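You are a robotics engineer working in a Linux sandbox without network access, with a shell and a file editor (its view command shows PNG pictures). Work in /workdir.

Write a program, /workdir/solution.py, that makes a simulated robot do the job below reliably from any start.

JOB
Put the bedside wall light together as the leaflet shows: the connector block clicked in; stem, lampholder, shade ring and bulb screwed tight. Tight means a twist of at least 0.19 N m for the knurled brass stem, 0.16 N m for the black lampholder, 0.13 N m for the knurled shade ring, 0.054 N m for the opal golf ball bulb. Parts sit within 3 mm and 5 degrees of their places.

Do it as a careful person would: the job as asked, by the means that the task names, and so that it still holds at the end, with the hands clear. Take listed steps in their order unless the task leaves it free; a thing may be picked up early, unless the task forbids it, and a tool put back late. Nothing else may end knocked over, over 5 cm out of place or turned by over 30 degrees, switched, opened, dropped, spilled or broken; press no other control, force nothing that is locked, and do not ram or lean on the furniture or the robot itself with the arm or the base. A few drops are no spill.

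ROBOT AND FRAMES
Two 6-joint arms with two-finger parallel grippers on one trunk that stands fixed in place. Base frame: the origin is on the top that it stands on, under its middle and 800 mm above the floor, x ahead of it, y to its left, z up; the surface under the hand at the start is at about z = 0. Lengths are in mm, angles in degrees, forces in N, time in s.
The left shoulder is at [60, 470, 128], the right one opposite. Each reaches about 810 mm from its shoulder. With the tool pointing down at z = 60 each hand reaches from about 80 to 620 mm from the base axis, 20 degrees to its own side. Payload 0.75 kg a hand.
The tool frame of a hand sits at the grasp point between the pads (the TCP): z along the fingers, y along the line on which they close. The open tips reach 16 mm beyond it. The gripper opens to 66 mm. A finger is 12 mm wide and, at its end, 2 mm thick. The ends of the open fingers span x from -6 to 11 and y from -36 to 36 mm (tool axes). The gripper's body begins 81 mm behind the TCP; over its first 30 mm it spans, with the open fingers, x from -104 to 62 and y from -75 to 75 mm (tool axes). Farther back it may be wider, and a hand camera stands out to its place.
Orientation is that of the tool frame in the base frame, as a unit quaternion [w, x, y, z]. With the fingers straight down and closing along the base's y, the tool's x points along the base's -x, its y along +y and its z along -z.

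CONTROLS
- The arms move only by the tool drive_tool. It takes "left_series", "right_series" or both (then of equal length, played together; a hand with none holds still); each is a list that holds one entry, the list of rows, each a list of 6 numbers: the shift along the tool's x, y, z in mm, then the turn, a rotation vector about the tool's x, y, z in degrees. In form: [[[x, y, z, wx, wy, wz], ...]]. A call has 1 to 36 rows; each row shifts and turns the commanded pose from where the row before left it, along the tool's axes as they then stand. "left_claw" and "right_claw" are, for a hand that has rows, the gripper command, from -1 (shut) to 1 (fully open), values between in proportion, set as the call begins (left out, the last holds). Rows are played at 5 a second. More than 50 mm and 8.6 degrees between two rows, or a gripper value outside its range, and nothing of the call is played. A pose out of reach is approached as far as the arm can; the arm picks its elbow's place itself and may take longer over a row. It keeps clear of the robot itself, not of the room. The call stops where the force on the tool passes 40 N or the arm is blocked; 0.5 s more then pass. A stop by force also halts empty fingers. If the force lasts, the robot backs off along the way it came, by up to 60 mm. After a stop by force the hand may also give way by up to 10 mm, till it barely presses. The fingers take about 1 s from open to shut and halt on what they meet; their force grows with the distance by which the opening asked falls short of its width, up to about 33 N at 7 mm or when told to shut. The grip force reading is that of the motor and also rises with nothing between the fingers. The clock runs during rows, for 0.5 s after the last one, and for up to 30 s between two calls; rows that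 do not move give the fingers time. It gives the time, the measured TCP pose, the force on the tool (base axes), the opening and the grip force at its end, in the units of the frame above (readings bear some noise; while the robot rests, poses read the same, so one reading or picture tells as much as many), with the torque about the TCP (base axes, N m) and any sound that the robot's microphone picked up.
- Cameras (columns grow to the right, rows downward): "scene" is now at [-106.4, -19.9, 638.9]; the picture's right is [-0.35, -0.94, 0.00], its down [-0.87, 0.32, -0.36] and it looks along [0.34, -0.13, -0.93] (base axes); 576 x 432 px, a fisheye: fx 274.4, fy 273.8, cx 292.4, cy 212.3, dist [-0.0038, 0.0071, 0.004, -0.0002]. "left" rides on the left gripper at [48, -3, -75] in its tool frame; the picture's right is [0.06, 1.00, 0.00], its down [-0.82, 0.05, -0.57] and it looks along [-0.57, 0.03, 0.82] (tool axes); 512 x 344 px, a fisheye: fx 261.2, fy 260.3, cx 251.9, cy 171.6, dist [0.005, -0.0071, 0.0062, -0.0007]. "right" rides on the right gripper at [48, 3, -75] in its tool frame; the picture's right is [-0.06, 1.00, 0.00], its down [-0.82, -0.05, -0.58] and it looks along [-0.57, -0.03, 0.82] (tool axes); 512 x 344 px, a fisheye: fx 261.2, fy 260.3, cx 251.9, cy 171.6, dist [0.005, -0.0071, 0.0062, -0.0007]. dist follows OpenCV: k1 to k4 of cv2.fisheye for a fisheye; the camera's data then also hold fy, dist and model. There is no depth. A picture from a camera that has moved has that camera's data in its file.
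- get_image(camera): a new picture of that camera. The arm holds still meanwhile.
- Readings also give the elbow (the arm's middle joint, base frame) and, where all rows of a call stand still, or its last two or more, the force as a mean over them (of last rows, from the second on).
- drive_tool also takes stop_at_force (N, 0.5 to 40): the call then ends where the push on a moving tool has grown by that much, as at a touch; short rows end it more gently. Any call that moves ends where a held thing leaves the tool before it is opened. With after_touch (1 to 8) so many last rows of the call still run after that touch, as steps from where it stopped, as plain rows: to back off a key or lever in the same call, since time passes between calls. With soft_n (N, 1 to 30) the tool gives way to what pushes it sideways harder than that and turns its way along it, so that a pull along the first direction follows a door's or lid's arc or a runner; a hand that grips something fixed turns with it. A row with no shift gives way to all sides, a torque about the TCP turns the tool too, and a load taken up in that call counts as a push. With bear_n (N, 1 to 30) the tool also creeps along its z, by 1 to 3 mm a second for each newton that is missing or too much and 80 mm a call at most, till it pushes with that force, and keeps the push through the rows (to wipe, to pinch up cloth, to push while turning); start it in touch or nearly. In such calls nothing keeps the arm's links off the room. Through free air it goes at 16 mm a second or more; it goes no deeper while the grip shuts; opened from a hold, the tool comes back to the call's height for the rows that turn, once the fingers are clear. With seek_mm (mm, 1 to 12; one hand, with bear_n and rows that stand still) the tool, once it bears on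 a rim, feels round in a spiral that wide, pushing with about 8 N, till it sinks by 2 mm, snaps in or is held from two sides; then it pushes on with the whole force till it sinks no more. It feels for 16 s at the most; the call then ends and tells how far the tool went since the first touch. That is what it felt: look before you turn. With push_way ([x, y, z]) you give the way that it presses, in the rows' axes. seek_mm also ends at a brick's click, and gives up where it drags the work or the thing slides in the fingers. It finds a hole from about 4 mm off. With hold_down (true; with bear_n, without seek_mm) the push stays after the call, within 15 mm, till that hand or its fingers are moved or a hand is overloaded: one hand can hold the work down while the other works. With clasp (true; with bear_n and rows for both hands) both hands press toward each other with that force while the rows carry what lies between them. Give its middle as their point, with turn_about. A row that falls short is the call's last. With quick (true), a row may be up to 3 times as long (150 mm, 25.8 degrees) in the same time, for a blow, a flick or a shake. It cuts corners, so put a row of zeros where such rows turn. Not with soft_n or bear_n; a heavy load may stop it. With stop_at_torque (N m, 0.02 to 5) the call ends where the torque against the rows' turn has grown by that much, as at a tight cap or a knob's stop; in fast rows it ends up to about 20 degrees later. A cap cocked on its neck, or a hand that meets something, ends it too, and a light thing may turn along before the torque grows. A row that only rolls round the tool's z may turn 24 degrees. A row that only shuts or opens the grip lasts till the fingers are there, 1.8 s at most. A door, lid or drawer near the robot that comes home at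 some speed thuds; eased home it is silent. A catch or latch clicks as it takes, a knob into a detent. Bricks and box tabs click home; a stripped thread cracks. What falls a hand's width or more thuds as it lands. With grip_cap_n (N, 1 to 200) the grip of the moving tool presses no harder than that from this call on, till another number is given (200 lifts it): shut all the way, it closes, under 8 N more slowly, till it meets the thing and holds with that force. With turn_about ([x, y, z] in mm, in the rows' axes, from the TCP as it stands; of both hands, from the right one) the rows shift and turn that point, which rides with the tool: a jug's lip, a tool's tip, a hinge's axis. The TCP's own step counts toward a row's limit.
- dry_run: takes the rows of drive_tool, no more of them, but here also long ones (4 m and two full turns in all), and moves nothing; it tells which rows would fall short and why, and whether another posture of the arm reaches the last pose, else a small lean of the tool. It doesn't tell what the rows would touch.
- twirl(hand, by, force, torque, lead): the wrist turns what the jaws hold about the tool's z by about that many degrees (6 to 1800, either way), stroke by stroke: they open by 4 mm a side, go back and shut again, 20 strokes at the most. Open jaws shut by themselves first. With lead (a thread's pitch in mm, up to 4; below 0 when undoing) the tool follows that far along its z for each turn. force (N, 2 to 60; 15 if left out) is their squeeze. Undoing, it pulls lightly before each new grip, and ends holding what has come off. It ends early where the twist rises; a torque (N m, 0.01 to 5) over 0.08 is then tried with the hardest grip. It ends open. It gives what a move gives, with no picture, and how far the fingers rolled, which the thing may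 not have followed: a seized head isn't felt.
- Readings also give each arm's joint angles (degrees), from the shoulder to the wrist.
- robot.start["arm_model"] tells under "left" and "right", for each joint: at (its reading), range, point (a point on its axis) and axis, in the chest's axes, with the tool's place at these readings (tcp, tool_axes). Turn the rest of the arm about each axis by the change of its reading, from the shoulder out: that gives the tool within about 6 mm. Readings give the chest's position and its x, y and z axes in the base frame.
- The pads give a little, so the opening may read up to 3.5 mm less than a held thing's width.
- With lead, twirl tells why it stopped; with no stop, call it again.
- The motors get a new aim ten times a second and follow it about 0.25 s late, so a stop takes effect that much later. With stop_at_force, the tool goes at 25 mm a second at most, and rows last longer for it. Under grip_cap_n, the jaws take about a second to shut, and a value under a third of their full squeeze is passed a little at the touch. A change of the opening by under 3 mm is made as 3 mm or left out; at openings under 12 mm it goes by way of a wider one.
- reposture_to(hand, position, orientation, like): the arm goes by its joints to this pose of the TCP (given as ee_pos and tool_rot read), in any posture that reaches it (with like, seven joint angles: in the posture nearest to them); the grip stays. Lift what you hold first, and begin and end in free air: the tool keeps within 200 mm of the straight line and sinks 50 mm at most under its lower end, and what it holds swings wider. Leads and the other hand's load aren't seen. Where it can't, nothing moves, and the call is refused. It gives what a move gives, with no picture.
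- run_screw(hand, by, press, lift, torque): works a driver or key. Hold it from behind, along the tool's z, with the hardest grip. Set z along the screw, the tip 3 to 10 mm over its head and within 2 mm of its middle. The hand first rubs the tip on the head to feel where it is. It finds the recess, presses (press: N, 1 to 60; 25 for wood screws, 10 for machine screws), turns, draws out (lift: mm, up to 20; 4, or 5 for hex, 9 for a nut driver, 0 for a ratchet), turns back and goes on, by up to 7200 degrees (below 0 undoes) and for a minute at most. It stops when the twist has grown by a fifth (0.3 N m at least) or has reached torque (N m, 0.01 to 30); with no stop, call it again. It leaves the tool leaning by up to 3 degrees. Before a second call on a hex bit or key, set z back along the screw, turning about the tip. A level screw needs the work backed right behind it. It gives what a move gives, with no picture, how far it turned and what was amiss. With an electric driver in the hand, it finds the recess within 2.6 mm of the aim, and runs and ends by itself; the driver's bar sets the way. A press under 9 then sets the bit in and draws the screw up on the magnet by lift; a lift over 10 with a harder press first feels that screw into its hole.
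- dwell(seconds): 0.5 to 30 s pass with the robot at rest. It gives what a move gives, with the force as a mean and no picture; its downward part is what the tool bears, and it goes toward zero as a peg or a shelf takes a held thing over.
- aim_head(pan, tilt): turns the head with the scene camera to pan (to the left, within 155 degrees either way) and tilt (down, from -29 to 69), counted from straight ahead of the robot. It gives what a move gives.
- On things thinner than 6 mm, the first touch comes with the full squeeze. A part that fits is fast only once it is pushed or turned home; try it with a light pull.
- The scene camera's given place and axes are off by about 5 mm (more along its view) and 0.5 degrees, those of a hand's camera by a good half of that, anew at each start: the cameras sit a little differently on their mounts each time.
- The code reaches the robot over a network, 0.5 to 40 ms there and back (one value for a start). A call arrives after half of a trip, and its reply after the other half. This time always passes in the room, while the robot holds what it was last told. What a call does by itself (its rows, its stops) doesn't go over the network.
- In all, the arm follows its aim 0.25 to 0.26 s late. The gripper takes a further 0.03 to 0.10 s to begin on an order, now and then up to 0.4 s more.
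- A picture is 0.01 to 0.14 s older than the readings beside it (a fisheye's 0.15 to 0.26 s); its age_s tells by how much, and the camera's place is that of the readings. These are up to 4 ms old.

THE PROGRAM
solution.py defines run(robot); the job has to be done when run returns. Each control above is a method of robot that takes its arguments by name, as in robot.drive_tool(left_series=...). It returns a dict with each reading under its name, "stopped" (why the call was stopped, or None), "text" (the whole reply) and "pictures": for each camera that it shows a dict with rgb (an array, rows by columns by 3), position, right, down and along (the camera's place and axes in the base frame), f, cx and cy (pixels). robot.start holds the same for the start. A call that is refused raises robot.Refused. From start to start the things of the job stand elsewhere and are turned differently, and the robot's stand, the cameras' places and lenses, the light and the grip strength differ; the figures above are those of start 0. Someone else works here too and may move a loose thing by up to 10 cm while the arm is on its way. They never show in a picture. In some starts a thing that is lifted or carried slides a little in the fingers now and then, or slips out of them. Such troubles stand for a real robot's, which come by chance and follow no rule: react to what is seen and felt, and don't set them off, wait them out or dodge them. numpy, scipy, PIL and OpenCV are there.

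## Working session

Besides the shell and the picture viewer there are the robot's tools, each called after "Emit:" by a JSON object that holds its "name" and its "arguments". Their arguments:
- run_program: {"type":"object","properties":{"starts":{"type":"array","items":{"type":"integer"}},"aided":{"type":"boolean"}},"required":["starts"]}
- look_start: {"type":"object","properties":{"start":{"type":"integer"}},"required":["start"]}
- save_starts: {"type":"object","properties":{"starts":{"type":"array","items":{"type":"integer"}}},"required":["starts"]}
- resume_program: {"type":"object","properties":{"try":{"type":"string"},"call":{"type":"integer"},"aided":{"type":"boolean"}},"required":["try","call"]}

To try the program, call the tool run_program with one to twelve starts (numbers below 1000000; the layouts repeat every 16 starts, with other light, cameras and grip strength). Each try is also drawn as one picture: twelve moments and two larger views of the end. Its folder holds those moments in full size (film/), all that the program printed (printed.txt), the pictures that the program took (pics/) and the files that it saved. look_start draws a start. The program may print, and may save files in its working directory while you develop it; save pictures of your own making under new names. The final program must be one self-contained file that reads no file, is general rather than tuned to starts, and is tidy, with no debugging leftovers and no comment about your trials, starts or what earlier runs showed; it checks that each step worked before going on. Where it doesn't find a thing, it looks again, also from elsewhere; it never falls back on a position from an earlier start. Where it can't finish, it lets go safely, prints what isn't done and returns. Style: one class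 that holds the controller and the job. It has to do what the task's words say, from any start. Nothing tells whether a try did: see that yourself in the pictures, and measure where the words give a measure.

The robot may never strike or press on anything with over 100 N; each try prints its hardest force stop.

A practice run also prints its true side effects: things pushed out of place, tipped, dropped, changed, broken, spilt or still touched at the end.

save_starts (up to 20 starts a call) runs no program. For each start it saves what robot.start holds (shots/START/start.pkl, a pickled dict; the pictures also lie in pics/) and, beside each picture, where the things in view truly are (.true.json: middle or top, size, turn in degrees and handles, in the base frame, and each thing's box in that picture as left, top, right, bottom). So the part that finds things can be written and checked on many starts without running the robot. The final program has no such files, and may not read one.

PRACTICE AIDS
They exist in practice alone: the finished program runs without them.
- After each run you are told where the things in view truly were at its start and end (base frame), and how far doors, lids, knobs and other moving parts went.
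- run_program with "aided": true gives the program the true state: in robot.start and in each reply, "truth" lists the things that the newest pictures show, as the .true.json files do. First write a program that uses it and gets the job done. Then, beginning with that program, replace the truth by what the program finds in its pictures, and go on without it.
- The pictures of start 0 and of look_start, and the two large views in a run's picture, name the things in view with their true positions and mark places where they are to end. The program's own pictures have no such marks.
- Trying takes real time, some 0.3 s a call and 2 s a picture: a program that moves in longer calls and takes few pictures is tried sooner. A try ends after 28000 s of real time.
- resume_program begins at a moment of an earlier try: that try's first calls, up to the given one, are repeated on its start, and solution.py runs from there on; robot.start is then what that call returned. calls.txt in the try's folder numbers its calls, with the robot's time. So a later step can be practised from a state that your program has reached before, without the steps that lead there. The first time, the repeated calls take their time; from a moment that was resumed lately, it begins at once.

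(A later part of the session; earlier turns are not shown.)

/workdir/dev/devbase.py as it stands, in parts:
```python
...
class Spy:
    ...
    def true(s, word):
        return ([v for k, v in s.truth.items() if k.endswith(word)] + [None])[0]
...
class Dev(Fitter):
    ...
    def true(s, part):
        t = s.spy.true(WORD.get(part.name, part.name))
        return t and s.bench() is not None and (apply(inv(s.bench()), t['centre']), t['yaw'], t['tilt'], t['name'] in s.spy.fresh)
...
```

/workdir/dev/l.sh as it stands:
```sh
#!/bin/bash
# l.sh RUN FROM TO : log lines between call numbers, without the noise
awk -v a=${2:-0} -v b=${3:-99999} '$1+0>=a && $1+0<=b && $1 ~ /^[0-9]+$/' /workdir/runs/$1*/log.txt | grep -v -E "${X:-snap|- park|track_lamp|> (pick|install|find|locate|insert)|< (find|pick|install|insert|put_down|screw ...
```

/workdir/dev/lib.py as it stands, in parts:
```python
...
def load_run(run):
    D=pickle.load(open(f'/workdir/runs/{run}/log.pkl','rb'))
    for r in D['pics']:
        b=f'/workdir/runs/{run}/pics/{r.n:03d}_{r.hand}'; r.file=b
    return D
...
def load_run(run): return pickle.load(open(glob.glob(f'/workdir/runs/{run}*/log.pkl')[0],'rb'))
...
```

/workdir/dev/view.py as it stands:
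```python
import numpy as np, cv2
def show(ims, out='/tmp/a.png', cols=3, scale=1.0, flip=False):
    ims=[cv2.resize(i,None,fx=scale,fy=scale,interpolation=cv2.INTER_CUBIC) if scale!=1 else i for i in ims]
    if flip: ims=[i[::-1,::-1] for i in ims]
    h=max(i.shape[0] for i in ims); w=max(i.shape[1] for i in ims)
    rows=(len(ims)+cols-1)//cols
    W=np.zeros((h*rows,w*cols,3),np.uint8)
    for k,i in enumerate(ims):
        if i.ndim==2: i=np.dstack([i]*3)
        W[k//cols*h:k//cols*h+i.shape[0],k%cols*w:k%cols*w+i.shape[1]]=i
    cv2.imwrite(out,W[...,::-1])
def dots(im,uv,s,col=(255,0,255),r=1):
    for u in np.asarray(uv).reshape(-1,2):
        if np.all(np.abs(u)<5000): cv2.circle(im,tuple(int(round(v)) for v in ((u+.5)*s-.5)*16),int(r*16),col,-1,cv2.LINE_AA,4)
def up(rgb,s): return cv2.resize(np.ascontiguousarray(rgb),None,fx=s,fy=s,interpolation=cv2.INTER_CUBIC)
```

```bash
cd /workdir; for s in 8 9 10 12 14 19 22; do echo "=== $s"; grep -E "XX|DROP|!!|> fit" runs/027_start$s/log.txt | grep -v "torque against" | sed -E 's/ +/ /g' | cut -c1-170; done
```

```text
=== 8
 33 75 > fit connector block
 51 112 DROP connector block row 13 of 30 [l [-53.1 110.2 75.9] t0 r-35 foot [-54.3 111.0 55.7] t0.3 o16.8 F[-4.5 7.3 -1.4] tw0.01]
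 53 116 XX carry it slipped out of the fingers [l [-53.1 110.2 75.8] t0 r-35 o0.0 F[ 0.8 -1.6 0.2] tw-0.02]
 83 170 !! None | snap
 91 184 > fit brass cover
 107 220 DROP brass cover row 32 of 49 [l [ 10.4 62.6 128.8] t1 r-24 foot [ 8.9 63.8 103.4] t0.6 o55.2 F[-5.8 8.4 -2.7] tw-0.01]
 109 224 XX carry it slipped out of the fingers [l [ 10.0 61.9 129.8] t1 r-24 o0.0 F[-5.3 7.3 -1.8] tw-0.05]
 143 286 > fit stem
 164 328 DROP stem row 15 of 32 [l [-91.6 113.4 73.2] t30 r-110 foot [-107.8 113.7 46.2] t44.8 o23.8 F[ 0.7 -1.4 2.2] tw-0.03]
 166 331 XX carry it slipped out of the fingers [l [-91.5 115.0 73.1] t31 r-110 o0.0 F[-0.4 1.4 0.8] tw-0.00]
 264 522 !! stopped in row 10 (left hand): the torque grew by the amount asked; the commanded pose is now the measured one | None
 271 536 !! stopped in row 5 (left hand): the torque grew by the amount asked; the commanded pose is now the measured one | None
 281 555 > fit cup
 301 593 DROP cup row 4 of 12 [l [103.9 15.6 149.9] t1 r8 foot [103.1 17.3 129.5] t0.1 o42.8 F[-10.4 12.3 -5.1] tw-0.04]
 302 593 !! None | thud
 303 597 XX carry it slipped out of the fingers [l [104.3 14.4 150.0] t1 r8 o0.0 F[ 0.0 1.2 -0.6] tw-0.01]
 344 667 > fit lampholder
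 362 707 DROP lampholder row 13 of 27 [l [ 16.1 47.2 175.8] t3 r45 foot [ 11.9 30.5 169.8] t102.0 o38.0 F[-6.3 10.3 -5.3] tw-0.02]
 363 707 !! None | thud
 364 711 XX carry it slipped out of the fingers [l [ 15.9 46.0 176.1] t3 r45 o0.0 F[-3.1 6.6 -1.4] tw-0.01]
 460 903 !! stopped in row 20 (left hand): the torque grew by the amount asked; the commanded pose is now the measured one | None
 467 919 !! stopped in row 17 (left hand): the torque grew by the amount asked; the commanded pose is now the measured one | None
 475 940 > fit shade
 496 979 DROP shade row 21 of 68 [r [ -7.6 -146.2 180.3] t26 r-120 foot [ 13.3 -187.7 118.0] t37.9 o2.0 F[ 4.5 11.1 1.2] tw-0.01]
 498 984 XX carry it slipped out of the fingers [r [ -7.4 -146.6 181.2] t25 r-120 o0.0 F[ 4.2 10.2 1.4] tw-0.03]
 540 1071 > fit shade ring
 558 1110 DROP shade ring row 18 of 28 [r [-106.0 -117.6 66.7] t1 r-96 foot [-106.3 -117.1 43.1] t0.2 o41.2 F[-2.3 -6.9 -0.3] tw-0.02]
 560 1114 XX carry it slipped out of the fingers [r [-106.2 -116.8 66.6] t1 r-96 o0.0 F[ 0.2 -3.1 1.1] tw-0.03]
 580 1156 XX pick the fingers met something
 599 1196 XX pick the fingers met something
 612 1228 XX confirm it has been moved [l [ -99.3 -117.4 81.6] t0 r12 o66.0 F[-4.2 17.0 -2.9] tw-0.00]
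 612 1228 XX recover dev: too many setbacks
=== 9
 33 76 > fit connector block
 50 112 DROP connector block row 2 of 15 [l [-66.7 26.9 63.2] t0 r-22 foot [-67.9 28.2 43.3] t0.4 o16.8 F[-4.6 7.4 -1.5] tw0.01]
 52 116 XX carry it slipped out of the fingers [l [-65.3 26.7 63.4] t0 r-22 o0.0 F[-2.2 1.8 1.4] tw0.04]
 68 147 XX pick the fingers met something
 84 183 XX pick the fingers met something
 114 240 !! None | snap
 122 255 > fit brass cover
 138 294 DROP brass cover row 15 of 30 [l [ 31.8 67.9 124.7] t2 r-10 foot [ 28.8 68.9 100.4] t2.0 o56.1 F[-6.4 7.6 -3.1] tw0.01]
 140 298 XX carry it slipped out of the fingers [l [ 31.0 66.4 125.3] t2 r-10 o0.0 F[-5.2 6.7 -1.3] tw-0.02]
 173 361 > fit stem
 191 404 DROP stem row 11 of 53 [l [-72.1 145.1 88.8] t47 r-115 foot [-55.7 169.0 74.0] t78.6 o23.5 F[-1.5 8.1 -0.2] tw-0.00]
 193 408 XX carry it slipped out of the fingers [l [-72.0 143.5 88.1] t47 r-114 o0.0 F[-0.7 2.9 0.4] tw-0.01]
 194 408 !! None | thud, thud, thud
 233 476 XX find it is nowhere to be seen
 267 533 XX find it is nowhere to be seen
 301 590 XX find it is nowhere to be seen
 301 590 XX recover dev: too many setbacks
=== 10
 33 74 > fit connector block
 51 111 DROP connector block row 9 of 22 [l [-49.6 76.3 68.8] t2 r-22 foot [-51.1 76.9 50.0] t1.9 o16.8 F[-2.6 8.2 -0.6] tw0.01]
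 53 114 XX carry it slipped out of the fingers [l [-49.0 75.5 69.8] t2 r-22 o0.0 F[-2.0 4.9 0.3] tw-0.00]
 79 164 !! None | snap
 87 179 > fit brass cover
 104 216 DROP brass cover row 7 of 17 [l [ 6.4 117.5 132.9] t0 r31 foot [ 6.3 119.8 105.8] t0.1 o55.1 F[-3.3 7.8 -3.0] tw-0.01]
 106 220 XX carry it slipped out of the fingers [l [ 6.8 116.2 133.9] t0 r31 o0.0 F[-2.1 2.6 -0.2] tw-0.02]
 149 299 XX track_lamp the pattress can not be made out [l [ -7.7 76.7 119.3] t15 r-34 o66.0 F[-2.7 8.1 -1.7] tw-0.05]
 239 470 > fit stem
 256 509 DROP stem row 21 of 33 [l [-145.2 135.3 86.0] t33 r71 foot [-151.5 148.9 55.2] t32.3 o23.8 F[ 2.3 -3.3 0.6] tw-0.03]
 258 512 XX carry it slipped out of the fingers [l [-145.4 134.1 85.5] t33 r71 o0.0 F[-1.7 1.4 0.7] tw0.01]
 370 747 !! stopped in row 20 (right hand): the torque grew by the amount asked; the commanded pose is now the measured one | None
 377 764 !! stopped in row 22 (right hand): the torque grew by the amount asked; the commanded pose is now the measured one | None
 385 788 > fit cup
 402 825 DROP cup row 11 of 15 [r [ 14.6 2.1 163.8] t0 r5 foot [ 13.8 1.5 143.2] t0.1 o42.6 F[ 5.9 12.7 2.6] tw-0.02]
 404 829 XX carry it slipped out of the fingers [r [ 13.7 1.9 164.5] t0 r5 o0.0 F[ 3.2 6.0 -0.4] tw-0.02]
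 477 972 > fit lampholder
 499 1013 DROP lampholder row 3 of 35 [l [104.4 87.7 121.3] t12 r139 foot [ 86.4 89.9 115.5] t101.9 o38.0 F[-10.7 12.7 -3.6] tw0.01]
 501 1017 XX carry it slipped out of the fingers [l [105.0 86.4 121.9] t12 r139 o0.0 F[ 1.4 -2.3 3.0] tw0.02]
 561 1156 XX pick the fingers met something
 678 1399 !! stopped in row 21 (right hand): the torque grew by the amount asked; the commanded pose is now the measured one | None
 686 1417 !! stopped in row 27 (right hand): the torque grew by the amount asked; the commanded pose is now the measured one | None
 694 1442 > fit shade
 716 1499 DROP shade row 39 of 54 [r [ 11.9 -56.8 195.9] t35 r-49 foot [-44.3 -59.8 139.7] t25.2 o2.3 F[-8.9 -9.0 -4.3] tw-0.03]
 717 1499 !! None | thud
 718 1503 XX carry it slipped out of the fingers [r [ 12.7 -56.1 196.2] t35 r-49 o0.0 F[-3.8 -3.6 -1.8] tw-0.00]
 763 1601 > fit shade ring
 781 1642 DROP shade ring row 34 of 43 [r [-26.0 -22.1 189.9] t0 r-135 foot [-25.0 -22.0 164.1] t0.2 o40.6 F[-4.7 -8.5 -4.4] tw-0.04]
 783 1646 XX carry it slipped out of the fingers [r [-25.4 -21.7 190.0] t0 r-135 o0.0 F[-1.4 -0.8 0.2] tw-0.00]
 836 1762 XX choose_move no hand can take it from where it lies
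 865 1828 !! stopped in row 5 (right hand): the force on the tool passed its limit at 48 N (the readings are from after the stop); the commanded pose is now the measured 
 865 1830 XX locate the arm was stopped on its way
 883 1887 XX choose_move no hand can take it from where it lies
 883 1887 XX recover dev: too many setbacks
=== 12
 33 75 > fit connector block
 52 121 DROP connector block row 6 of 22 [r [-68.9 35.7 67.4] t0 r44 foot [-70.1 35.1 47.4] t0.1 o16.8 F[-2.8 -9.4 -0.7] tw-0.03]
 54 124 XX carry it slipped out of the fingers [r [-67.7 35.7 66.9] t0 r43 o0.0 F[-1.6 -7.0 -0.2] tw-0.01]
 88 189 !! None | snap
 96 204 > fit brass cover
 114 241 DROP brass cover row 1 of 12 [l [107.0 50.8 73.0] t0 r32 foot [106.8 53.6 48.2] t0.3 o55.2 F[ 0.1 0.5 -7.0] tw-0.01]
 116 245 XX carry it slipped out of the fingers [l [108.2 50.2 78.4] t0 r32 o0.0 F[ 2.3 -2.1 -3.6] tw0.02]
 149 307 > fit stem
 168 351 DROP stem row 13 of 36 [l [-30.5 269.8 74.8] t17 r130 foot [-46.6 278.2 52.2] t55.3 o23.7 F[-2.8 5.8 -0.5] tw0.00]
 170 355 XX carry it slipped out of the fingers [l [-29.5 268.1 75.0] t17 r130 o0.0 F[-3.7 4.1 0.4] tw-0.05]
 294 623 !! stopped in row 33 (right hand): the torque grew by the amount asked; the commanded pose is now the measured one | None
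 301 641 !! stopped in row 14 (right hand): the torque grew by the amount asked; the commanded pose is now the measured one | None
 309 662 > fit cup
 328 700 DROP cup row 10 of 16 [l [ -2.7 57.2 147.3] t1 r-1 foot [ -4.1 59.2 126.6] t0.2 o42.4 F[-4.4 9.0 -2.8] tw-0.01]
 330 704 XX carry it slipped out of the fingers [l [ -2.8 56.2 147.8] t1 r-1 o0.0 F[-2.7 5.0 -1.6] tw-0.00]
 367 776 > fit lampholder
 384 809 DROP lampholder row 5 of 43 [l [ 87.1 231.9 112.9] t29 r79 foot [ 75.2 254.4 110.3] t97.2 o48.7 F[-1.6 2.1 -1.6] tw-0.01]
 386 813 XX carry it slipped out of the fingers [l [ 87.1 230.1 113.5] t29 r79 o0.0 F[-2.3 3.5 -1.5] tw-0.01]
 501 1046 !! stopped in row 21 (left hand): the torque grew by the amount asked; the commanded pose is now the measured one | None
 511 1066 !! stopped in row 24 (left hand): the torque grew by the amount asked; the commanded pose is now the measured one | None
 519 1090 > fit shade
 545 1137 XX pick the fingers met something
 566 1192 DROP shade row 30 of 68 [r [ -36.4 -128.5 187.9] t20 r-108 foot [ -15.7 -162.5 119.8] t43.2 o1.7 F[-2.2 -6.9 -3.2] tw0.01]
 568 1196 XX carry it slipped out of the fingers [r [ -36.2 -127.7 188.3] t20 r-108 o0.0 F[-0.3 -4.0 0.0] tw-0.01]
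 613 1283 XX hover it slipped out of the fingers [r [ 65.0 -34.1 183.1] t37 r-6 o5.2 F[1.7 3.5 0.8] tw0.03]
 638 1338 XX track_lamp the pattress can not be made out [r [ -9.3 -77.0 118.8] t15 r95 o65.9 F[-1.3 -3.0 -3.2] tw0.01]
 638 1338 XX recover dev: too many setbacks
=== 14
 33 75 > fit connector block
 51 113 DROP connector block row 1 of 19 [l [-80.5 242.9 65.5] t0 r-35 foot [-82.1 243.5 45.0] t0.3 o16.8 F[-2.6 5.3 -1.4] tw0.01]
 53 116 XX carry it slipped out of the fingers [l [-80.2 241.5 65.0] t0 r-35 o0.0 F[-2.2 2.8 -1.2] tw-0.01]
 80 168 !! None | snap
 88 183 > fit brass cover
 104 210 DROP brass cover row 6 of 18 [l [ 1.9 143.7 130.9] t0 r34 foot [ 2.1 146.4 105.4] t0.1 o55.2 F[-3.7 6.3 -3.3] tw0.02]
 105 210 !! None | thud
 106 214 XX carry it slipped out of the fingers [l [ 2.5 141.4 132.0] t0 r34 o0.0 F[-1.8 4.7 -0.9] tw-0.00]
 152 303 XX track_lamp the pattress can not be made out [l [ -7.7 76.0 117.8] t15 r-33 o65.8 F[-0.9 2.4 0.8] tw0.04]
 183 361 > fit stem
 200 402 DROP stem row 8 of 47 [l [-94.7 89.6 58.2] t35 r-32 foot [-125.7 92.2 53.1] t91.9 o23.8 F[ 0.6 -0.4 0.3] tw-0.02]
 202 405 XX carry it slipped out of the fingers [l [-95.0 90.1 57.8] t35 r-31 o0.0 F[-2.1 1.5 1.6] tw0.04]
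 314 631 !! stopped in row 11 (left hand): the torque grew by the amount asked; the commanded pose is now the measured one | None
 322 645 !! stopped in row 9 (left hand): the torque grew by the amount asked; the commanded pose is now the measured one | None
 332 665 > fit cup
 349 700 DROP cup row 9 of 19 [l [ 77.3 93.7 161.8] t14 r-7 foot [ 77.9 92.5 142.3] t0.8 o42.6 F[-4.5 8.1 -2.8] tw-0.01]
 350 700 !! None | thud
 351 703 XX carry it slipped out of the fingers [l [ 76.2 92.3 162.0] t14 r-7 o0.0 F[-3.7 7.6 -2.0] tw-0.01]
 366 738 XX confirm it has been moved [r [77.6 86.1 81.3] t16 r6 o66.1 F[1.5 4.9 3.6] tw0.00]
 375 764 XX confirm it has been moved [r [78.0 85.6 76.5] t15 r7 o66.1 F[-3.6 -8.5 -0.3] tw0.01]
 384 789 XX confirm it has been moved [r [78.2 84.4 77.0] t15 r7 o66.1 F[-0.4 -0.8 3.4] tw0.02]
 384 789 XX recover dev: too many setbacks
=== 19
 33 74 > fit connector block
 53 114 DROP connector block row 5 of 17 [l [-55.8 195.9 79.2] t3 r68 foot [-55.5 198.2 59.1] t3.9 o16.8 F[-2.0 7.2 -2.3] tw-0.02]
 55 118 XX carry it slipped out of the fingers [l [-56.0 195.7 79.2] t4 r68 o0.0 F[ 0.7 -1.5 0.5] tw-0.02]
 65 142 XX choose_move no hand can take it from where it lies
 71 164 XX choose_move no hand can take it from where it lies
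 77 181 XX choose_move no hand can take it from where it lies
 77 181 XX recover dev: too many setbacks
=== 22
 33 75 > fit connector block
 39 89 XX choose_move no hand can take it from where it lies
 61 137 DROP connector block row 14 of 24 [r [-35.3 39.8 71.5] t4 r12 foot [-35.9 39.3 50.8] t3.2 o17.4 F[ -3.0 -10.1 -1.8] tw-0.02]
 63 141 XX carry it slipped out of the fingers [r [-35.0 39.8 71.7] t4 r12 o0.0 F[-0.3 1.1 0.0] tw-0.06]
 73 162 XX choose_move no hand can take it from where it lies
 79 176 XX choose_move no hand can take it from where it lies
 79 176 XX recover dev: too many setbacks
```

```bash
cd /workdir; sed -n '/> fit brass cover/,/> fit stem/p' runs/027_start14/log.txt | sed -E 's/ +/ /g; s/\[ /[/g' | grep -v -E "^ (stem|cup|lamph|shade|bulb)|- park|  fit " | cut -c1-200 | head -110
```

```text
 88 183 > fit brass cover
 88 183 == MARK find brass cover
 88 183 > find brass cover
 90 188 - survey 
 brass cover: mine [-14.1 210.0 24.8] t0.6 ERR [0.9 0.0 -0.2] t0 y-90 leads 1 
 90 188 > locate brass cover [-14.1 210.0 24.8]
 92 194 . snap left [-42.8 248.7 205.3] SIGHT sd [3.3 1.7] [-9.3 15.2] True
 94 197 . snap left [-94.7 317.0 159.5] sd [3.3 1.7] [-9.3 15.2] True
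 94 197 < locate True brass cover: mine [-15.5 210.6 25.6] t0.0 ERR [-0.5 0.6 0.6] t0 y-90 
 94 197 < find cpu 5
 94 197 - choose_move move(left tilt 0 w 56 final True <[-15.5 210.6 12.6] t0.0 h-90> -> <[0.0 0.0 30.0] t0.0 h-90>) 
 94 197 > track_lamp left
 94 197 < track_lamp 
 94 197 > pick brass cover move(left tilt 0 w 56 final True <[-15.5 210.6 12.6] t0.0 h-90> -> <[0.0 0.0 30.0] t0.0 h-90>)
 96 200 . snap left [-22.8 249.4 153.4] SIGHT sd [3.3 1.7] [-9.3 15.3] True
 96 200 - confirm (<[-15.3 210.5 12.8] t0.2 h-90>,0.3) [l [-16.8 206.3 83.2] t0 r37 o65.8 F[-4.4 5.0 -1.1] tw-0.02] brass cover: mine [-15.3 210.6 25.8] t0.2 ERR [-0.3 0.6 0.8] t0 y-90 
 98 201 . snap left [-20.9 251.9 134.6] SIGHT sd [3.3 1.7] [-9.3 15.4] True
 98 201 - confirm (<[-15.1 210.9 12.8] t0.1 h-90>,0.4) [l [-15.1 209.3 64.1] t0 r37 o65.8 F[0.3 -0.8 3.1] tw-0.01] brass cover: mine [-15.1 210.9 25.8] t0.1 ERR [-0.1 0.9 0.8] t0 y-90 
 101 207 - shut [l [-15.9 207.7 38.4] t0 r37 o55.2 F[-3.2 4.5 1.0] tw0.03] 
 103 209 . snap left [-22.1 250.0 138.2] SIGHT sd [3.3 1.7] [-9.2 15.4] True
 103 209 - measure_held fit(0.72 of 65 x[-0.5 0.2 -0.1 -0.0 -0.1 0.1]) brass cover: mine [-16.3 209.9 55.1] t0.3 ERR [-0.3 0.9 1.1] t0 y-90 grip <[2.7 0.2 25.5] t179.7 h180> 
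 103 209 < pick 
 103 209 > install brass cover move(left tilt 0 w 56 final True <[-15.5 210.6 12.6] t0.0 h-90> -> <[0.0 0.0 30.0] t0.0 h-90>)
 103 209 > insert left brass cover <[0.0 0.0 30.0] t0.0 h-90>
 104 210 DROP brass cover row 6 of 18 [l [1.9 143.7 130.9] t0 r34 foot [2.1 146.4 105.4] t0.1 o55.2 F[-3.7 6.3 -3.3] tw0.02]
 105 210 !! None | thud
 106 214 XX carry it slipped out of the fingers [l [2.5 141.4 132.0] t0 r34 o0.0 F[-1.8 4.7 -0.9] tw-0.00]
 106 214 > recover move(left tilt 0 w 56 final True <[-15.5 210.6 12.6] t0.0 h-90> -> <[0.0 0.0 30.0] t0.0 h-90>)
 108 217 - release [l [2.3 141.3 131.8] t0 r34 o26.0 F[0.3 2.3 0.2] tw0.00] 
 110 221 - withdraw [l [2.2 140.3 179.2] t0 r34 o66.1 F[-0.5 -0.2 -3.9] tw0.03] 
 110 221 < recover 
 110 221 == MARK find brass cover
 110 221 > find brass cover
 112 224 - survey 
 brass cover: mine [5.5 145.5 24.8] t0.5 ERR [2.5 0.5 -4.2] t4 y-92 leads 1 
 112 224 > locate brass cover [5.5 145.5 24.8]
 114 231 . snap left [-23.2 184.6 204.2] SIGHT sd [3.3 1.7] [-9.2 15.4] True
 116 237 . snap left [8.1 97.1 211.9] sd [3.3 1.7] [-9.2 15.4] True
 116 237 < locate True brass cover: mine [2.6 144.8 30.0] t4.3 ERR [-0.4 -0.2 1.0] t4 y-92 
 116 237 < find cpu 5
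 116 237 - choose_move move(left tilt 0 w 56 final True <[2.9 143.8 17.0] t4.3 h-92> -> <[0.0 0.0 30.0] t0.0 h-90>) 
 116 237 > track_lamp left
 116 237 < track_lamp 
 116 237 > pick brass cover move(left tilt 0 w 56 final True <[2.9 143.8 17.0] t4.3 h-92> -> <[0.0 0.0 30.0] t0.0 h-90>)
 118 244 . snap left [-6.1 195.0 156.8] SIGHT sd [3.3 1.7] [-9.1 15.4] True
 118 244 - confirm (<[2.7 144.6 17.0] t4.4 h-92>,0.8) [l [-0.4 146.6 89.7] t4 r37 o66.1 F[4.0 -5.8 0.2] tw0.04] brass cover: mine [2.5 145.5 30.0] t4.4 ERR [-0.5 0.5 1.0] t4 y-92 
 120 245 . snap left [-3.4 195.0 133.2] SIGHT sd [3.3 1.7] [-9.1 15.5] True
 120 245 - confirm (<[2.6 144.7 17.0] t4.2 h-92>,0.1) [l [2.3 146.6 66.3] t5 r38 o66.1 F[0.5 -1.1 3.0] tw0.01] brass cover: mine [2.4 145.7 30.0] t4.2 ERR [-0.6 0.7 1.0] t4 y-92 
 123 251 - shut [l [1.9 144.4 42.7] t4 r38 o55.2 F[3.8 -6.1 -1.6] tw0.02] 
 125 253 . snap left [-3.2 193.9 136.6] SIGHT sd [3.3 1.7] [-9.1 15.5] True
 125 253 - measure_held fit(0.76 of 67 x[0.2 -0.4 0.0 0.1 -0.4 0.3]) brass cover: mine [1.3 147.1 56.6] t4.3 ERR [-0.7 1.1 0.6] t4 y-93 grip <[2.4 -0.3 25.6] t179.8 h-179> 
 125 253 < pick 
 125 253 > install brass cover move(left tilt 0 w 56 final True <[2.9 143.8 17.0] t4.3 h-92> -> <[0.0 0.0 30.0] t0.0 h-90>)
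 125 253 > insert left brass cover <[0.0 0.0 30.0] t0.0 h-90>
 127 256 . snap left [8.9 51.8 158.1] sd [3.3 1.7] [-9.1 15.5] True
 127 256 - measure_held fit(0.28 of 66 x[1.3 -0.1 -2.1 0.2 5.3 -0.1]) brass cover: mine [16.3 15.5 76.0] t7.0 ERR [5.3 -46.5 -5.0] t5 y-89 grip <[5.0 -0.4 23.5] t174.8 h-180> 
 127 256 - carry [l [16.7 11.4 86.4] t2 r26 foot [16.3 17.1 63.1] t7.0 o55.2 F[-5.7 33.0 4.9] tw-0.16] 
 132 264 - hover [l [-2.3 -4.5 67.9] t5 r26 foot [-2.9 -1.8 44.1] t0.5 o55.2 F[4.5 13.2 -1.8] tw0.20] 
 133 266 - lower <[-17.9 -12.7 36.9] t1.6 h-92> [l [-17.2 -14.9 60.8] t7 r27 foot [-17.9 -12.7 36.9] t1.6 o52.9 F[0.6 2.7 1.3] tw-0.02] 
 133 266 < insert <[-17.9 -12.7 30.0] t0.0 h-90> [l [-17.2 -14.9 60.8] t7 r27 foot [-17.9 -12.7 36.9] t1.6 o52.9 F[0.6 2.7 1.3] tw-0.02] 
 134 269 - lower <[-18.8 -22.5 35.2] t2.0 h-91> [l [-18.7 -24.5 59.1] t7 r25 foot [-18.8 -22.5 35.2] t2.0 o52.9 F[5.8 11.7 1.8] tw0.02] 
 136 271 - release [l [-27.8 -31.8 58.4] t8 r25 o66.1 F[3.7 7.3 0.7] tw0.01] 
 138 274 - withdraw [l [-49.5 -37.3 105.8] t10 r25 o65.8 F[0.7 -0.8 -2.4] tw0.04] 
 138 274 < install 
 138 274 == MARK find brass cover
 138 274 > find brass cover
 140 279 - survey 
 brass cover: mine [-10.7 90.8 24.9] t0.8 ERR [8.3 2.8 -17.1] t17 y-82 leads 1 
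 140 279 > locate brass cover [-10.7 90.8 24.9]
 142 286 . snap left [-44.1 126.7 203.9] sd [3.6 2.3] [-9.1 15.5] False
 144 292 . snap left [-12.5 19.4 223.2] sd [3.6 2.3] [-9.1 15.5] False
 144 292 < locate True brass cover: mine [-16.0 67.6 42.5] t17.1 ERR [3.0 -20.4 0.5] t17 y-82 
 144 292 < find cpu 5
 144 292 - choose_move move(left tilt 0 w 56 final True <[-15.5 63.8 30.0] t17.1 h97> -> <[0.0 0.0 30.0] t0.0 h-90>) 
 144 292 > track_lamp left
 146 294 . snap left [-13.5 52.3 195.9] sd [3.6 2.3] [-9.1 15.5] False
 148 295 . snap left [-13.3 52.1 196.4] sd [4.4 3.4] [-9.1 15.5] False
 150 301 . snap left [-46.7 142.7 174.6] SIGHT sd [3.3 1.8] [-11.7 34.6] False
 152 303 . snap left [-55.7 107.9 177.7] SIGHT sd [3.4 1.9] [-12.1 35.8] False
 152 303 XX track_lamp the pattress can not be made out [l [-7.7 76.0 117.8] t15 r-33 o65.8 F[-0.9 2.4 0.8] tw0.04]
 152 303 > recover move(left tilt 0 w 56 final True <[-15.5 63.8 30.0] t17.1 h97> -> <[0.0 0.0 30.0] t0.0 h-90>)
 152 303 < recover 
 152 303 == MARK find brass cover
 152 303 > find brass cover
 154 307 - survey 
 brass cover: mine [-10.6 91.6 24.9] t0.6 ERR [8.4 3.6 -17.1] t17 y-82 leads 1 
 154 307 > locate brass cover [-10.6 91.6 24.9]
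 156 314 . snap left [-37.9 132.0 205.8] SIGHT sd [3.4 1.8] [-11.5 36.0] False
 158 320 . snap left [-5.9 25.7 213.1] sd [3.4 1.8] [-11.5 36.0] False
 160 325 . snap left [-99.9 174.8 183.5] SIGHT sd [3.3 1.8] [-11.9 35.7] True
 160 325 < locate True brass cover: mine [-18.5 88.3 42.5] t17.1 ERR [0.5 0.3 0.5] t17 y-82 
 160 325 < find cpu 5
 160 325 - choose_move move(left tilt 0 w 56 final True <[-18.1 84.5 30.1] t17.1 h96> -> <[0.0 0.0 30.0] t0.0 h-90>) 
 160 325 > track_lamp left
 160 325 < track_lamp 
 160 325 > pick brass cover move(left tilt 0 w 56 final True <[-18.1 84.5 30.1] t17.1 h96> -> <[0.0 0.0 30.0] t0.0 h-90>)
 162 328 . snap left [-33.5 163.7 153.5] SIGHT sd [3.3 1.7] [-11.9 35.8] True
 162 328 - confirm (<[-18.4 84.8 30.2] t17.1 h96>,0.4) [l [-19.4 103.1 98.8] t17 r27 o65.8 F[-3.5 6.5 -1.6] tw-0.02] brass cover: mine [-18.8 88.6 42.6] t17.1 ERR [0.2 0.6 0.6] t17 y-82 
 164 330 . snap left [-33.3 158.2 132.6] SIGHT sd [3.3 1.7] [-11.8 35.8] True
 164 330 - confirm (<[-18.5 85.3 30.3] t17.1 h96>,0.5) [l [-19.9 97.1 77.8] t17 r28 o65.8 F[0.1 0.1 2.7] tw-0.03] brass cover: mine [-18.9 89.1 42.7] t17.1 ERR [0.1 1.1 0.7] t17 y-82 
 167 336 - shut [l [-19.7 90.2 55.4] t17 r27 o55.2 F[1.1 -0.6 9.4] tw0.04] 
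 169 338 . snap left [-33.9 151.3 137.4] sd [3.3 1.7] [-11.8 35.8] True
 169 338 - measure_held fit(0.85 of 66 x[0.2 -0.2 -0.0 -0.1 -0.0 0.3]) brass cover: mine [-20.6 89.4 69.8] t16.8 ERR [0.4 1.4 0.8] t17 y-83 grip <[2.9 -0.1 25.5] t179.7 h-180> 
 169 338 < pick 
 169 338 > install brass cover move(left tilt 0 w 56 final True <[-18.1 84.5 30.1] t17.1 h96> -> <[0.0 0.0 30.0] t0.0 h-90>)
 169 338 > insert left brass cover <[0.0 0.0 30.0] t0.0 h-90>
 171 342 . snap left [-4.3 40.7 159.0] sd [3.3 1.7] [-11.8 35.8] True
 171 342 - measure_held fit(0.79 of 66 x[-0.1 -0.0 0.0 0.1 -0.0 0.0]) brass cover: mine [2.2 -0.7 76.6] t0.6 ERR [0.2 1.3 0.6] t0 y-89 grip <[2.7 -0.2 25.5] t179.7 h-180> 
 171 342 - carry [l [2.5 -3.2 89.2] t1 r24 foot [2.3 -0.9 63.6] t0.6 o55.2 F[0.8 -1.6 2.0] tw0.01] 
 173 344 - hover [l [0.6 -2.6 70.4] t0 r24 foot [0.3 0.1 44.9] t0.3 o55.2 F[-3.9 13.7 -2.6] tw-0.01] 
```

```bash
cd /workdir; X="- park|  fit " dev/l.sh 027_start10 783 883 | cut -c1-170; grep -n -i "glue" runs/027_start10/*.txt | head -3; python3 - <<'E'
exec(open('dev/lib.py').read())
D=load_run('027_start10')
r=D['pics'][-1]
b=r.truth['oak pattress'] if 'oak pattress' in r.truth else [v for k,v in r.truth.items() if 'pattress' in k][0]
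print(b['centre'])
r0=D['pics'][1]
b0=[v for k,v in r0.truth.items() if 'pattress' in k][0]; print(b0['centre'])
for k,v in r0.truth.items(): print(k, np.array(v.get('centre',v.get('top',[0,0,0])))-np.r_[b0['centre'][:2],0], v.get('size'), v.get('yaw'))
E
```

```text
[271.0, -35.0, 40.0]
[260.0, -10.0, 40.0]
brass wall light cover [-15. 210.  25.] [120.0, 56.0, 26.0] -90.0
brass lampholder cup [ 94. -19.  20.] [44.0, 44.0, 16.0] 3.0
enamel dish shade [  45. -195.   25.] [140.0, 140.0, 25.0] -90.0
lever connector block [-89. 120.  19.] [24.0, 18.0, 14.0] -10.0
knurled brass stem [-80. 285.  24.] [25.0, 25.0, 55.0] 3.0
black lampholder [111.  79.  31.] [40.0, 40.0, 50.0] -60.0
knurled shade ring [-115. -145.   19.] [43.0, 43.0, 13.0] -40.0
opal golf ball bulb [ 104. -346.   30.] [45.0, 45.0, 76.0] -81.0
drill driver chuck [ 77. 420. 208.] None None
drill driver direction switch [202. 416. 175.] None None
drill driver [185. 420. 144.] [66.0, 174.0, 182.0] 90.0
oak wall light pattress [ 0.  0. 40.] [160.0, 90.0, 56.0] -90.0
laser level switch [280. 310.  88.] None None
wall kit board [ 0.  0. 14.] [720.0, 280.0, 28.0] -90.0
bedside wall light leaflet [265.  16. 133.] [420.0, 193.0, 265.0] -90.0
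arbor press ram [ 215. -320.  190.] None None
drill driver battery release button [146. 420.  38.] None None
glue gun switch [ -10. -610.  149.] None None
fluted dowel [ 215. -320.   82.] None None
drill driver battery [205. 420.  26.] [72.0, 110.0, 52.0] 90.0
dowel joint block [ 215. -320.   50.] [60.0, 60.0, 40.0] -90.0
arbor press lever [ 265. -368.  308.] None None
glue gun [ -24. -586.   73.] [60.0, 165.0, 145.0] -150.0grep: invalid option -- ' '
Usage: grep [OPTION]... PATTERNS [FILE]...
Try 'grep --help' for more information.
```

View /workdir/runs/027_start10/film.png

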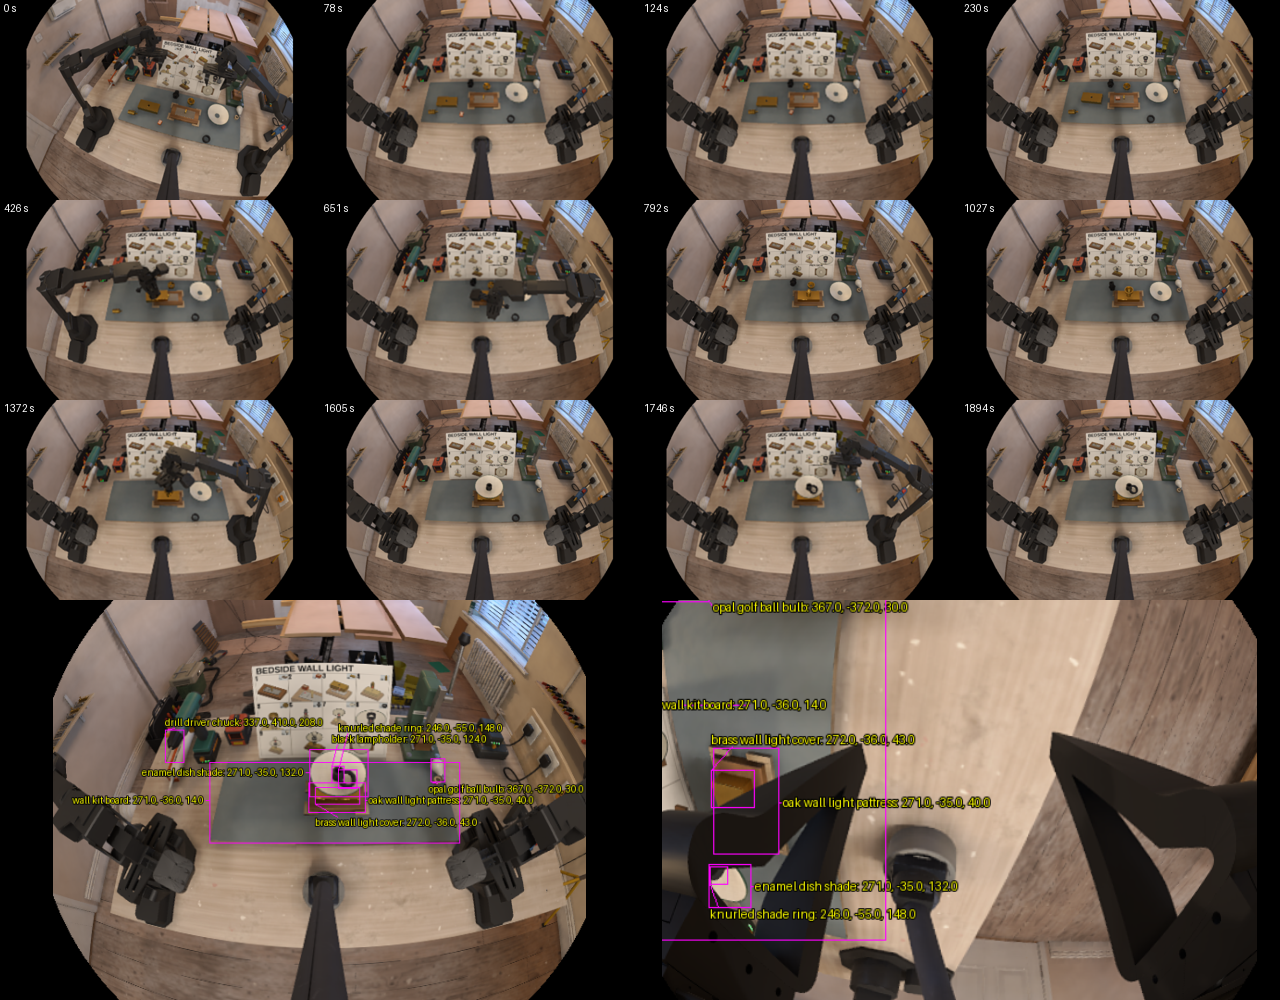

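```bash
cd /workdir; ls shots | tr '\n' ' '; python3 - <<'E'
import json,glob,numpy as np,collections
np.set_printoptions(suppress=True,linewidth=200)
A=collections.defaultdict(list)
for d in sorted(glob.glob('shots/*'),key=lambda s:int(s.split('/')[-1])):
    T={}
    for f in glob.glob(d+'/pics/*.true.json'):
        t=json.load(open(f)); t=t['things'] if isinstance(t,dict) else t
        for x in t: T[x['name']]=x
    p=[v for k,v in T.items() if 'pattress' in k]
    if not p: continue
    p=p[0]
    for k,v in T.items():
        c=v.get('centre',v.get('top'))
        if c is not None: A[k].append((int(d.split('/')[-1]),np.array(c)-np.r_[p['centre'][:2],0],v.get('size'),v.get('yaw')))
for k,L in A.items():
    C=np.array([l[1] for l in L]); print(k,len(L),C.min(0),C.max(0),L[0][2],sorted(set(l[3] for l in L if l[3] is not None))[:6])
E
X="park|  fit " dev/l.sh 027_start10 836 866 | cut -c1-170
```

```text
0 1 10 11 12 13 14 2 3 4 5 6 7 8 9 brass wall light cover 15 [-15.  52.  25.] [105. 247.  25.] [120.0, 56.0, 26.0] [-114.0, -90.0, -84.0, -83.0, -75.0, 8.0]
brass lampholder cup 15 [-35. -37.  20.] [118. 186.  20.] [44.0, 44.0, 16.0] [-148.0, -119.0, -96.0, -92.0, -90.0, -89.0]
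enamel dish shade 15 [  28. -195.   25.] [  45. -181.   25.] [140.0, 140.0, 25.0] [-90.0, 86.0]
lever connector block 15 [-109.  -45.   19.] [-21. 283.  19.] [24.0, 18.0, 14.0] [-169.0, -164.0, -147.0, -117.0, -23.0, -10.0]
knurled brass stem 15 [-106.  -23.   24.] [-71. 289.  40.] [25.0, 25.0, 55.0] [-166.0, -155.0, -107.0, -90.0, -70.0, -9.0]
black lampholder 15 [  6. -47.  31.] [119. 260.  31.] [40.0, 40.0, 50.0] [-175.0, -129.0, -126.0, -97.0, -85.0, -65.0]
knurled shade ring 15 [-146. -313.   16.] [  1. -89.  19.] [43.0, 43.0, 13.0] [-179.0, -166.0, -123.0, -120.0, -110.0, -91.0]
opal golf ball bulb 15 [   0. -503.   18.] [ 135. -306.   36.] [45.0, 45.0, 76.0] [-171.0, -165.0, -152.0, -150.0, -91.0, -81.0]
arbor press ram 10 [ 215. -320.  190.] [ 215. -320.  190.] None []
fluted dowel 6 [ 215. -320.   82.] [ 215. -320.   82.] None []
arbor press lever 6 [ 265. -368.  308.] [ 265. -368.  308.] None []
oak wall light pattress 15 [ 0.  0. 40.] [ 0.  0. 40.] [160.0, 90.0, 56.0] [-90.0]
dowel joint block 5 [ 215. -320.   50.] [ 215. -320.   50.] [60.0, 60.0, 40.0] [-90.0]
wall kit board 13 [ 0.  0. 14.] [ 0.  0. 14.] [720.0, 280.0, 28.0] [-90.0]
bedside wall light leaflet 11 [250. -16. 133.] [276.  25. 133.] [420.0, 193.0, 265.0] [-92.0, -90.0, -89.0, -88.0, -87.0]
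glue gun switch 3 [ -10. -610.  149.] [ -10. -610.  149.] None []
glue gun trigger 1 [ -19. -594.   85.] [ -19. -594.   85.] None []
drill driver chuck 12 [ 77. 420. 208.] [ 77. 420. 208.] None []
drill driver trigger 9 [172. 420. 160.] [172. 420. 160.] None []
drill driver direction switch 9 [202. 416. 175.] [202. 416. 175.] None []
drill driver 8 [185. 420. 144.] [185. 420. 144.] [66.0, 174.0, 182.0] [90.0]
laser level switch 9 [280. 310.  88.] [280. 310.  88.] None []
laser level 1 [269. 310.  43.] [269. 310.  43.] [74.0, 91.0, 85.0] [-90.0]
spare battery release button 1 [ 201. -615.   65.] [ 201. -615.   65.] None []
spare battery 1 [ 260. -615.   77.] [ 260. -615.   77.] [72.0, 110.0, 52.0] [-90.0]
 836 1762 . snap right [-2.6 -150.7 200.8] SIGHT sd [3.2 1.4] [-14.4 25.6] True
 836 1762 < locate True shade ring: mine [32.3 -12.2 70.8] t102.6 ERR [56.9 8.2 -77.2] t26 y94 
 836 1762 < find cpu 16
 836 1762 XX choose_move no hand can take it from where it lies
 836 1762 > recover move(right tilt 0 w 43 final True <[-120.0 -150.8 12.1] t0.0 h75> -> <[0.0 0.0 122.2] t0.0 h60>)
 836 1762 < recover 
 836 1762 == MARK find shade ring
 836 1762 > find shade ring
 838 1767 - survey 
 838 1767 > locate shade ring [189.1 -570.2 15.6]
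 838 1767 < locate False shade ring: mine [32.3 -12.2 70.8] t102.6 ERR [56.9 8.2 -77.2] t26 y94 
 838 1767 > locate shade ring [-183.5 389.3 15.5]
 840 1772 . snap left [-218.0 442.5 244.3] sd [3.7 2.2] [-13.6 29.5] False
 840 1772 < locate False shade ring: mine [32.3 -12.2 70.8] t102.6 ERR [56.9 8.2 -77.2] t26 y94 
 840 1772 > locate shade ring [53.8 -53.7 27.5]
 843 1778 . snap right [7.3 -175.3 157.9] SIGHT sd [3.2 1.4] [-14.5 25.7] True
 843 1778 < locate False shade ring: mine [32.3 -12.2 70.8] t102.6 ERR [56.9 8.2 -77.2] t26 y94 
 843 1778 > locate shade ring [32.3 -12.2 70.8]
 846 1785 . snap left [18.4 127.5 189.0] SIGHT sd [3.3 1.6] [-14.4 29.1] True
 849 1795 . snap left [-16.1 -25.2 267.7] sd [3.3 1.6] [-14.4 29.1] True
 852 1805 . snap right [-104.2 -148.7 185.5] sd [3.2 1.4] [-14.5 25.7] True
 852 1805 < locate False shade ring: mine [-48.8 -25.2 55.9] t86.7 ERR [-24.1 -4.8 -92.1] t26 y94 
 852 1805 == MARK inspect shade ring
 852 1805 > inspect shade ring
 854 1808 . snap right [-83.8 -81.9 224.3] sd [3.2 1.4] [-14.5 25.7] True
 856 1812 . snap right [-74.8 -7.0 260.0] SIGHT sd [3.2 1.4] [-14.4 25.7] True
 856 1812 < inspect False shade ring: unknown; true [-24.6 -20.4 148.0] 
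 858 1816 . snap right [108.1 -411.0 263.3] sd [3.2 1.4] [-14.4 25.7] True
 858 1816 > locate shade ring [-184.0 -385.8 25.4]
 860 1821 . snap right [-237.8 -349.9 256.2] sd [3.2 1.4] [-14.4 25.7] True
 860 1821 < locate False shade ring: unknown; true [-24.6 -20.4 148.0] 
 862 1825 . snap right [-52.8 -409.9 262.6] sd [3.2 1.4] [-14.4 25.7] True
 862 1825 > locate shade ring [-5.4 -548.4 21.3]
 864 1828 . snap right [-3.0 -484.3 251.1] sd [3.2 1.4] [-14.4 25.7] True
 865 1828 !! stopped in row 5 (right hand): the force on the tool passed its limit at 48 N (the readings are from after the stop); the commanded pose is now the measured 
 865 1830 XX locate the arm was stopped on its way
 865 1830 > recover move(right tilt 0 w 43 final True <[-120.0 -150.8 12.1] t0.0 h75> -> <[0.0 0.0 122.2] t0.0 h60>)
 865 1830 < recover 
 865 1830 == MARK find shade ring
 865 1830 > find shade ring
```

```bash
cd /workdir; sed -n '1,200p' runs/027_start22/log.txt | sed -E 's/ +/ /g; s/\[ /[/g' | grep -v -E "snap|park|  fit " | cut -c1-170 | awk 'NR>13' | head -60
```

```text
 left 6 [0.1 -0.1 -0.1 -2.4 1.4 -3.0 0.9 2.2 -1.6 0.0 0.4 0.3 -1.0 -1.8 1.3 -0.0 0.5 -0.3 0.0 -0.2] 
 right 6 [0.1 0.0 0.5 -0.6 -2.6 1.7 0.9 3.7 0.2 0.0 0.3 0.2 -4.0 2.2 0.4 -0.1 -0.1 -0.2 0.0 0.1] clip 34.2 cpu 3
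 33 75 > fit connector block
 33 75 == MARK find connector block
 33 75 > find connector block
 35 79 - survey 
 connector block: mine [-102.1 30.3 19.1] t0.3 ERR [-0.1 -0.7 0.1] t0 y0 leads 1 
 brass cover: mine [-16.6 210.2 24.9] t0.3 ERR [-1.6 0.2 -0.1] t0 y-90 leads 1 
 stem: mine [-76.4 -23.4 24.0] t90.9 ERR [-0.4 -0.4 -1.0] t90 y-107 leads 2 
 cup: mine [108.4 102.4 19.4] t0.8 ERR [1.4 0.4 -0.6] t0 y90 leads 1 
 lampholder: mine [63.5 210.4 30.3] t101.8 ERR [-0.5 1.4 -0.7] t102 y-129 leads 2 
 shade: mine [45.9 -196.2 23.9] t0.7 ERR [0.9 -1.2 -1.1] t0 y-90 leads 1 
 shade ring: mine [-144.9 -143.6 15.4] t29.4 ERR [-0.9 -0.6 -1.6] t33 y-110 leads 0 
 bulb: mine [144.2 -373.1 17.9] t73.1 ERR [14.2 -8.1 -17.1] t92 y145 leads 1 cpu 4
 35 79 > locate connector block [-102.1 30.3 19.1]
 39 89 < locate True connector block: mine [-28.1 -68.4 21.5] t177.0 ERR [73.9 -99.4 2.5] t0 y0 
 39 89 < find cpu 5
 39 89 XX choose_move no hand can take it from where it lies
 39 89 > recover None
 39 89 < recover 
 39 89 == MARK find connector block
 39 89 > find connector block
 41 93 - survey 
 connector block: mine [-101.8 30.5 19.1] t0.3 ERR [0.2 -0.5 0.1] t0 y0 leads 1 
 brass cover: mine [-16.2 210.5 24.9] t0.3 ERR [-1.2 0.5 -0.1] t0 y-90 leads 1 
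 stem: mine [-76.2 -23.2 24.0] t90.8 ERR [-0.2 -0.2 -1.0] t90 y-107 leads 2 
 cup: mine [108.6 102.4 19.4] t1.3 ERR [1.6 0.4 -0.6] t0 y90 leads 1 
 lampholder: mine [63.9 210.4 30.3] t101.9 ERR [-0.1 1.4 -0.7] t102 y-129 leads 2 
 shade: mine [45.8 -196.2 23.9] t0.7 ERR [0.8 -1.2 -1.1] t0 y-90 leads 1 
 shade ring: mine [-144.7 -143.3 15.3] t29.6 ERR [-0.7 -0.3 -1.7] t33 y-110 leads 2 
 bulb: mine [143.7 -373.2 17.8] t73.2 ERR [13.7 -8.2 -17.2] t92 y145 leads 1 cpu 3
 41 93 > locate connector block [-101.8 30.5 19.1]
 45 106 < locate True connector block: mine [-102.6 31.7 21.0] t9.3 ERR [-0.6 0.7 2.0] t0 y0 
 45 106 < find cpu 5
 45 106 - choose_move move(right tilt 0 w 18 final True <[-102.4 32.9 14.1] t9.3 h1> -> <[0.0 34.2 32.1] t0.0 h90>) 
 45 106 > track_lamp right
 45 106 < track_lamp 
 45 106 > pick connector block move(right tilt 0 w 18 final True <[-102.4 32.9 14.1] t9.3 h1> -> <[0.0 34.2 32.1] t0.0 h90>)
 48 118 - confirm (<[-102.6 32.8 14.1] t9.0 h2>,0.2) [r [-99.9 21.7 80.4] t9 r75 o65.9 F[-2.0 -8.2 0.2] tw0.00] connector block: mine [-102.8 31.7 21.0] t9.0 ERR [-0.8 0.
 51 121 - confirm (<[-103.0 32.8 14.0] t8.8 h1>,0.3) [r [-101.0 27.9 47.9] t9 r73 o65.9 F[-1.9 -9.0 0.4] tw-0.02] connector block: mine [-103.1 31.7 21.0] t8.8 ERR [-1.1 
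 58 131 - shut [r [-101.1 29.7 34.5] t9 r74 o17.4 F[0.3 1.8 0.1] tw-0.00] 
 60 133 - measure_held fit(0.75 of 53 x[-0.3 -0.2 -0.0 0.1 0.2 -0.3]) connector block: mine [-102.4 30.3 46.4] t8.2 ERR [-1.4 0.3 1.4] t0 y2 grip <[1.9 -0.2 20.6] t179.7 
 60 133 < pick 
 60 133 > install connector block move(right tilt 0 w 18 final True <[-102.4 32.9 14.1] t9.3 h1> -> <[0.0 34.2 32.1] t0.0 h90>)
 60 133 > insert right connector block <[0.0 34.2 32.1] t0.0 h90>
 61 137 DROP connector block row 14 of 24 [r [-35.3 39.8 71.5] t4 r12 foot [-35.9 39.3 50.8] t3.2 o17.4 F[-3.0 -10.1 -1.8] tw-0.02]
 63 141 XX carry it slipped out of the fingers [r [-35.0 39.8 71.7] t4 r12 o0.0 F[-0.3 1.1 0.0] tw-0.06]
 63 141 > recover move(right tilt 0 w 18 final True <[-102.4 32.9 14.1] t9.3 h1> -> <[0.0 34.2 32.1] t0.0 h90>)
 65 144 - release [r [-34.8 39.1 71.4] t3 r11 o26.0 F[-0.1 1.0 0.2] tw0.02] 
 67 148 - withdraw [r [-33.2 37.3 115.1] t3 r11 o65.9 F[-0.1 -0.4 0.4] tw-0.02] 
 67 148 < recover 
 67 148 == MARK find connector block
 67 148 > find connector block
 69 152 - survey 
 connector block: mine [-84.0 24.4 19.0] t0.7 ERR [-1.0 -0.6 -0.0] t180 y109 leads 1 
 brass cover: mine [-16.3 210.4 24.9] t0.3 ERR [-1.3 0.4 -0.1] t0 y-90 leads 1 
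 stem: mine [-76.2 -23.4 24.0] t90.8 ERR [-0.2 -0.4 -1.0] t90 y-107 leads 2 
 cup: mine [108.9 102.5 19.4] t1.2 ERR [1.9 0.5 -0.6] t0 y90 leads 1 
 lampholder: mine [63.6 210.4 30.3] t101.8 ERR [-0.4 1.4 -0.7] t102 y-129 leads 2 
 shade: mine [45.8 -196.2 23.9] t0.7 ERR [0.8 -1.2 -1.1] t0 y-90 leads 1 
```

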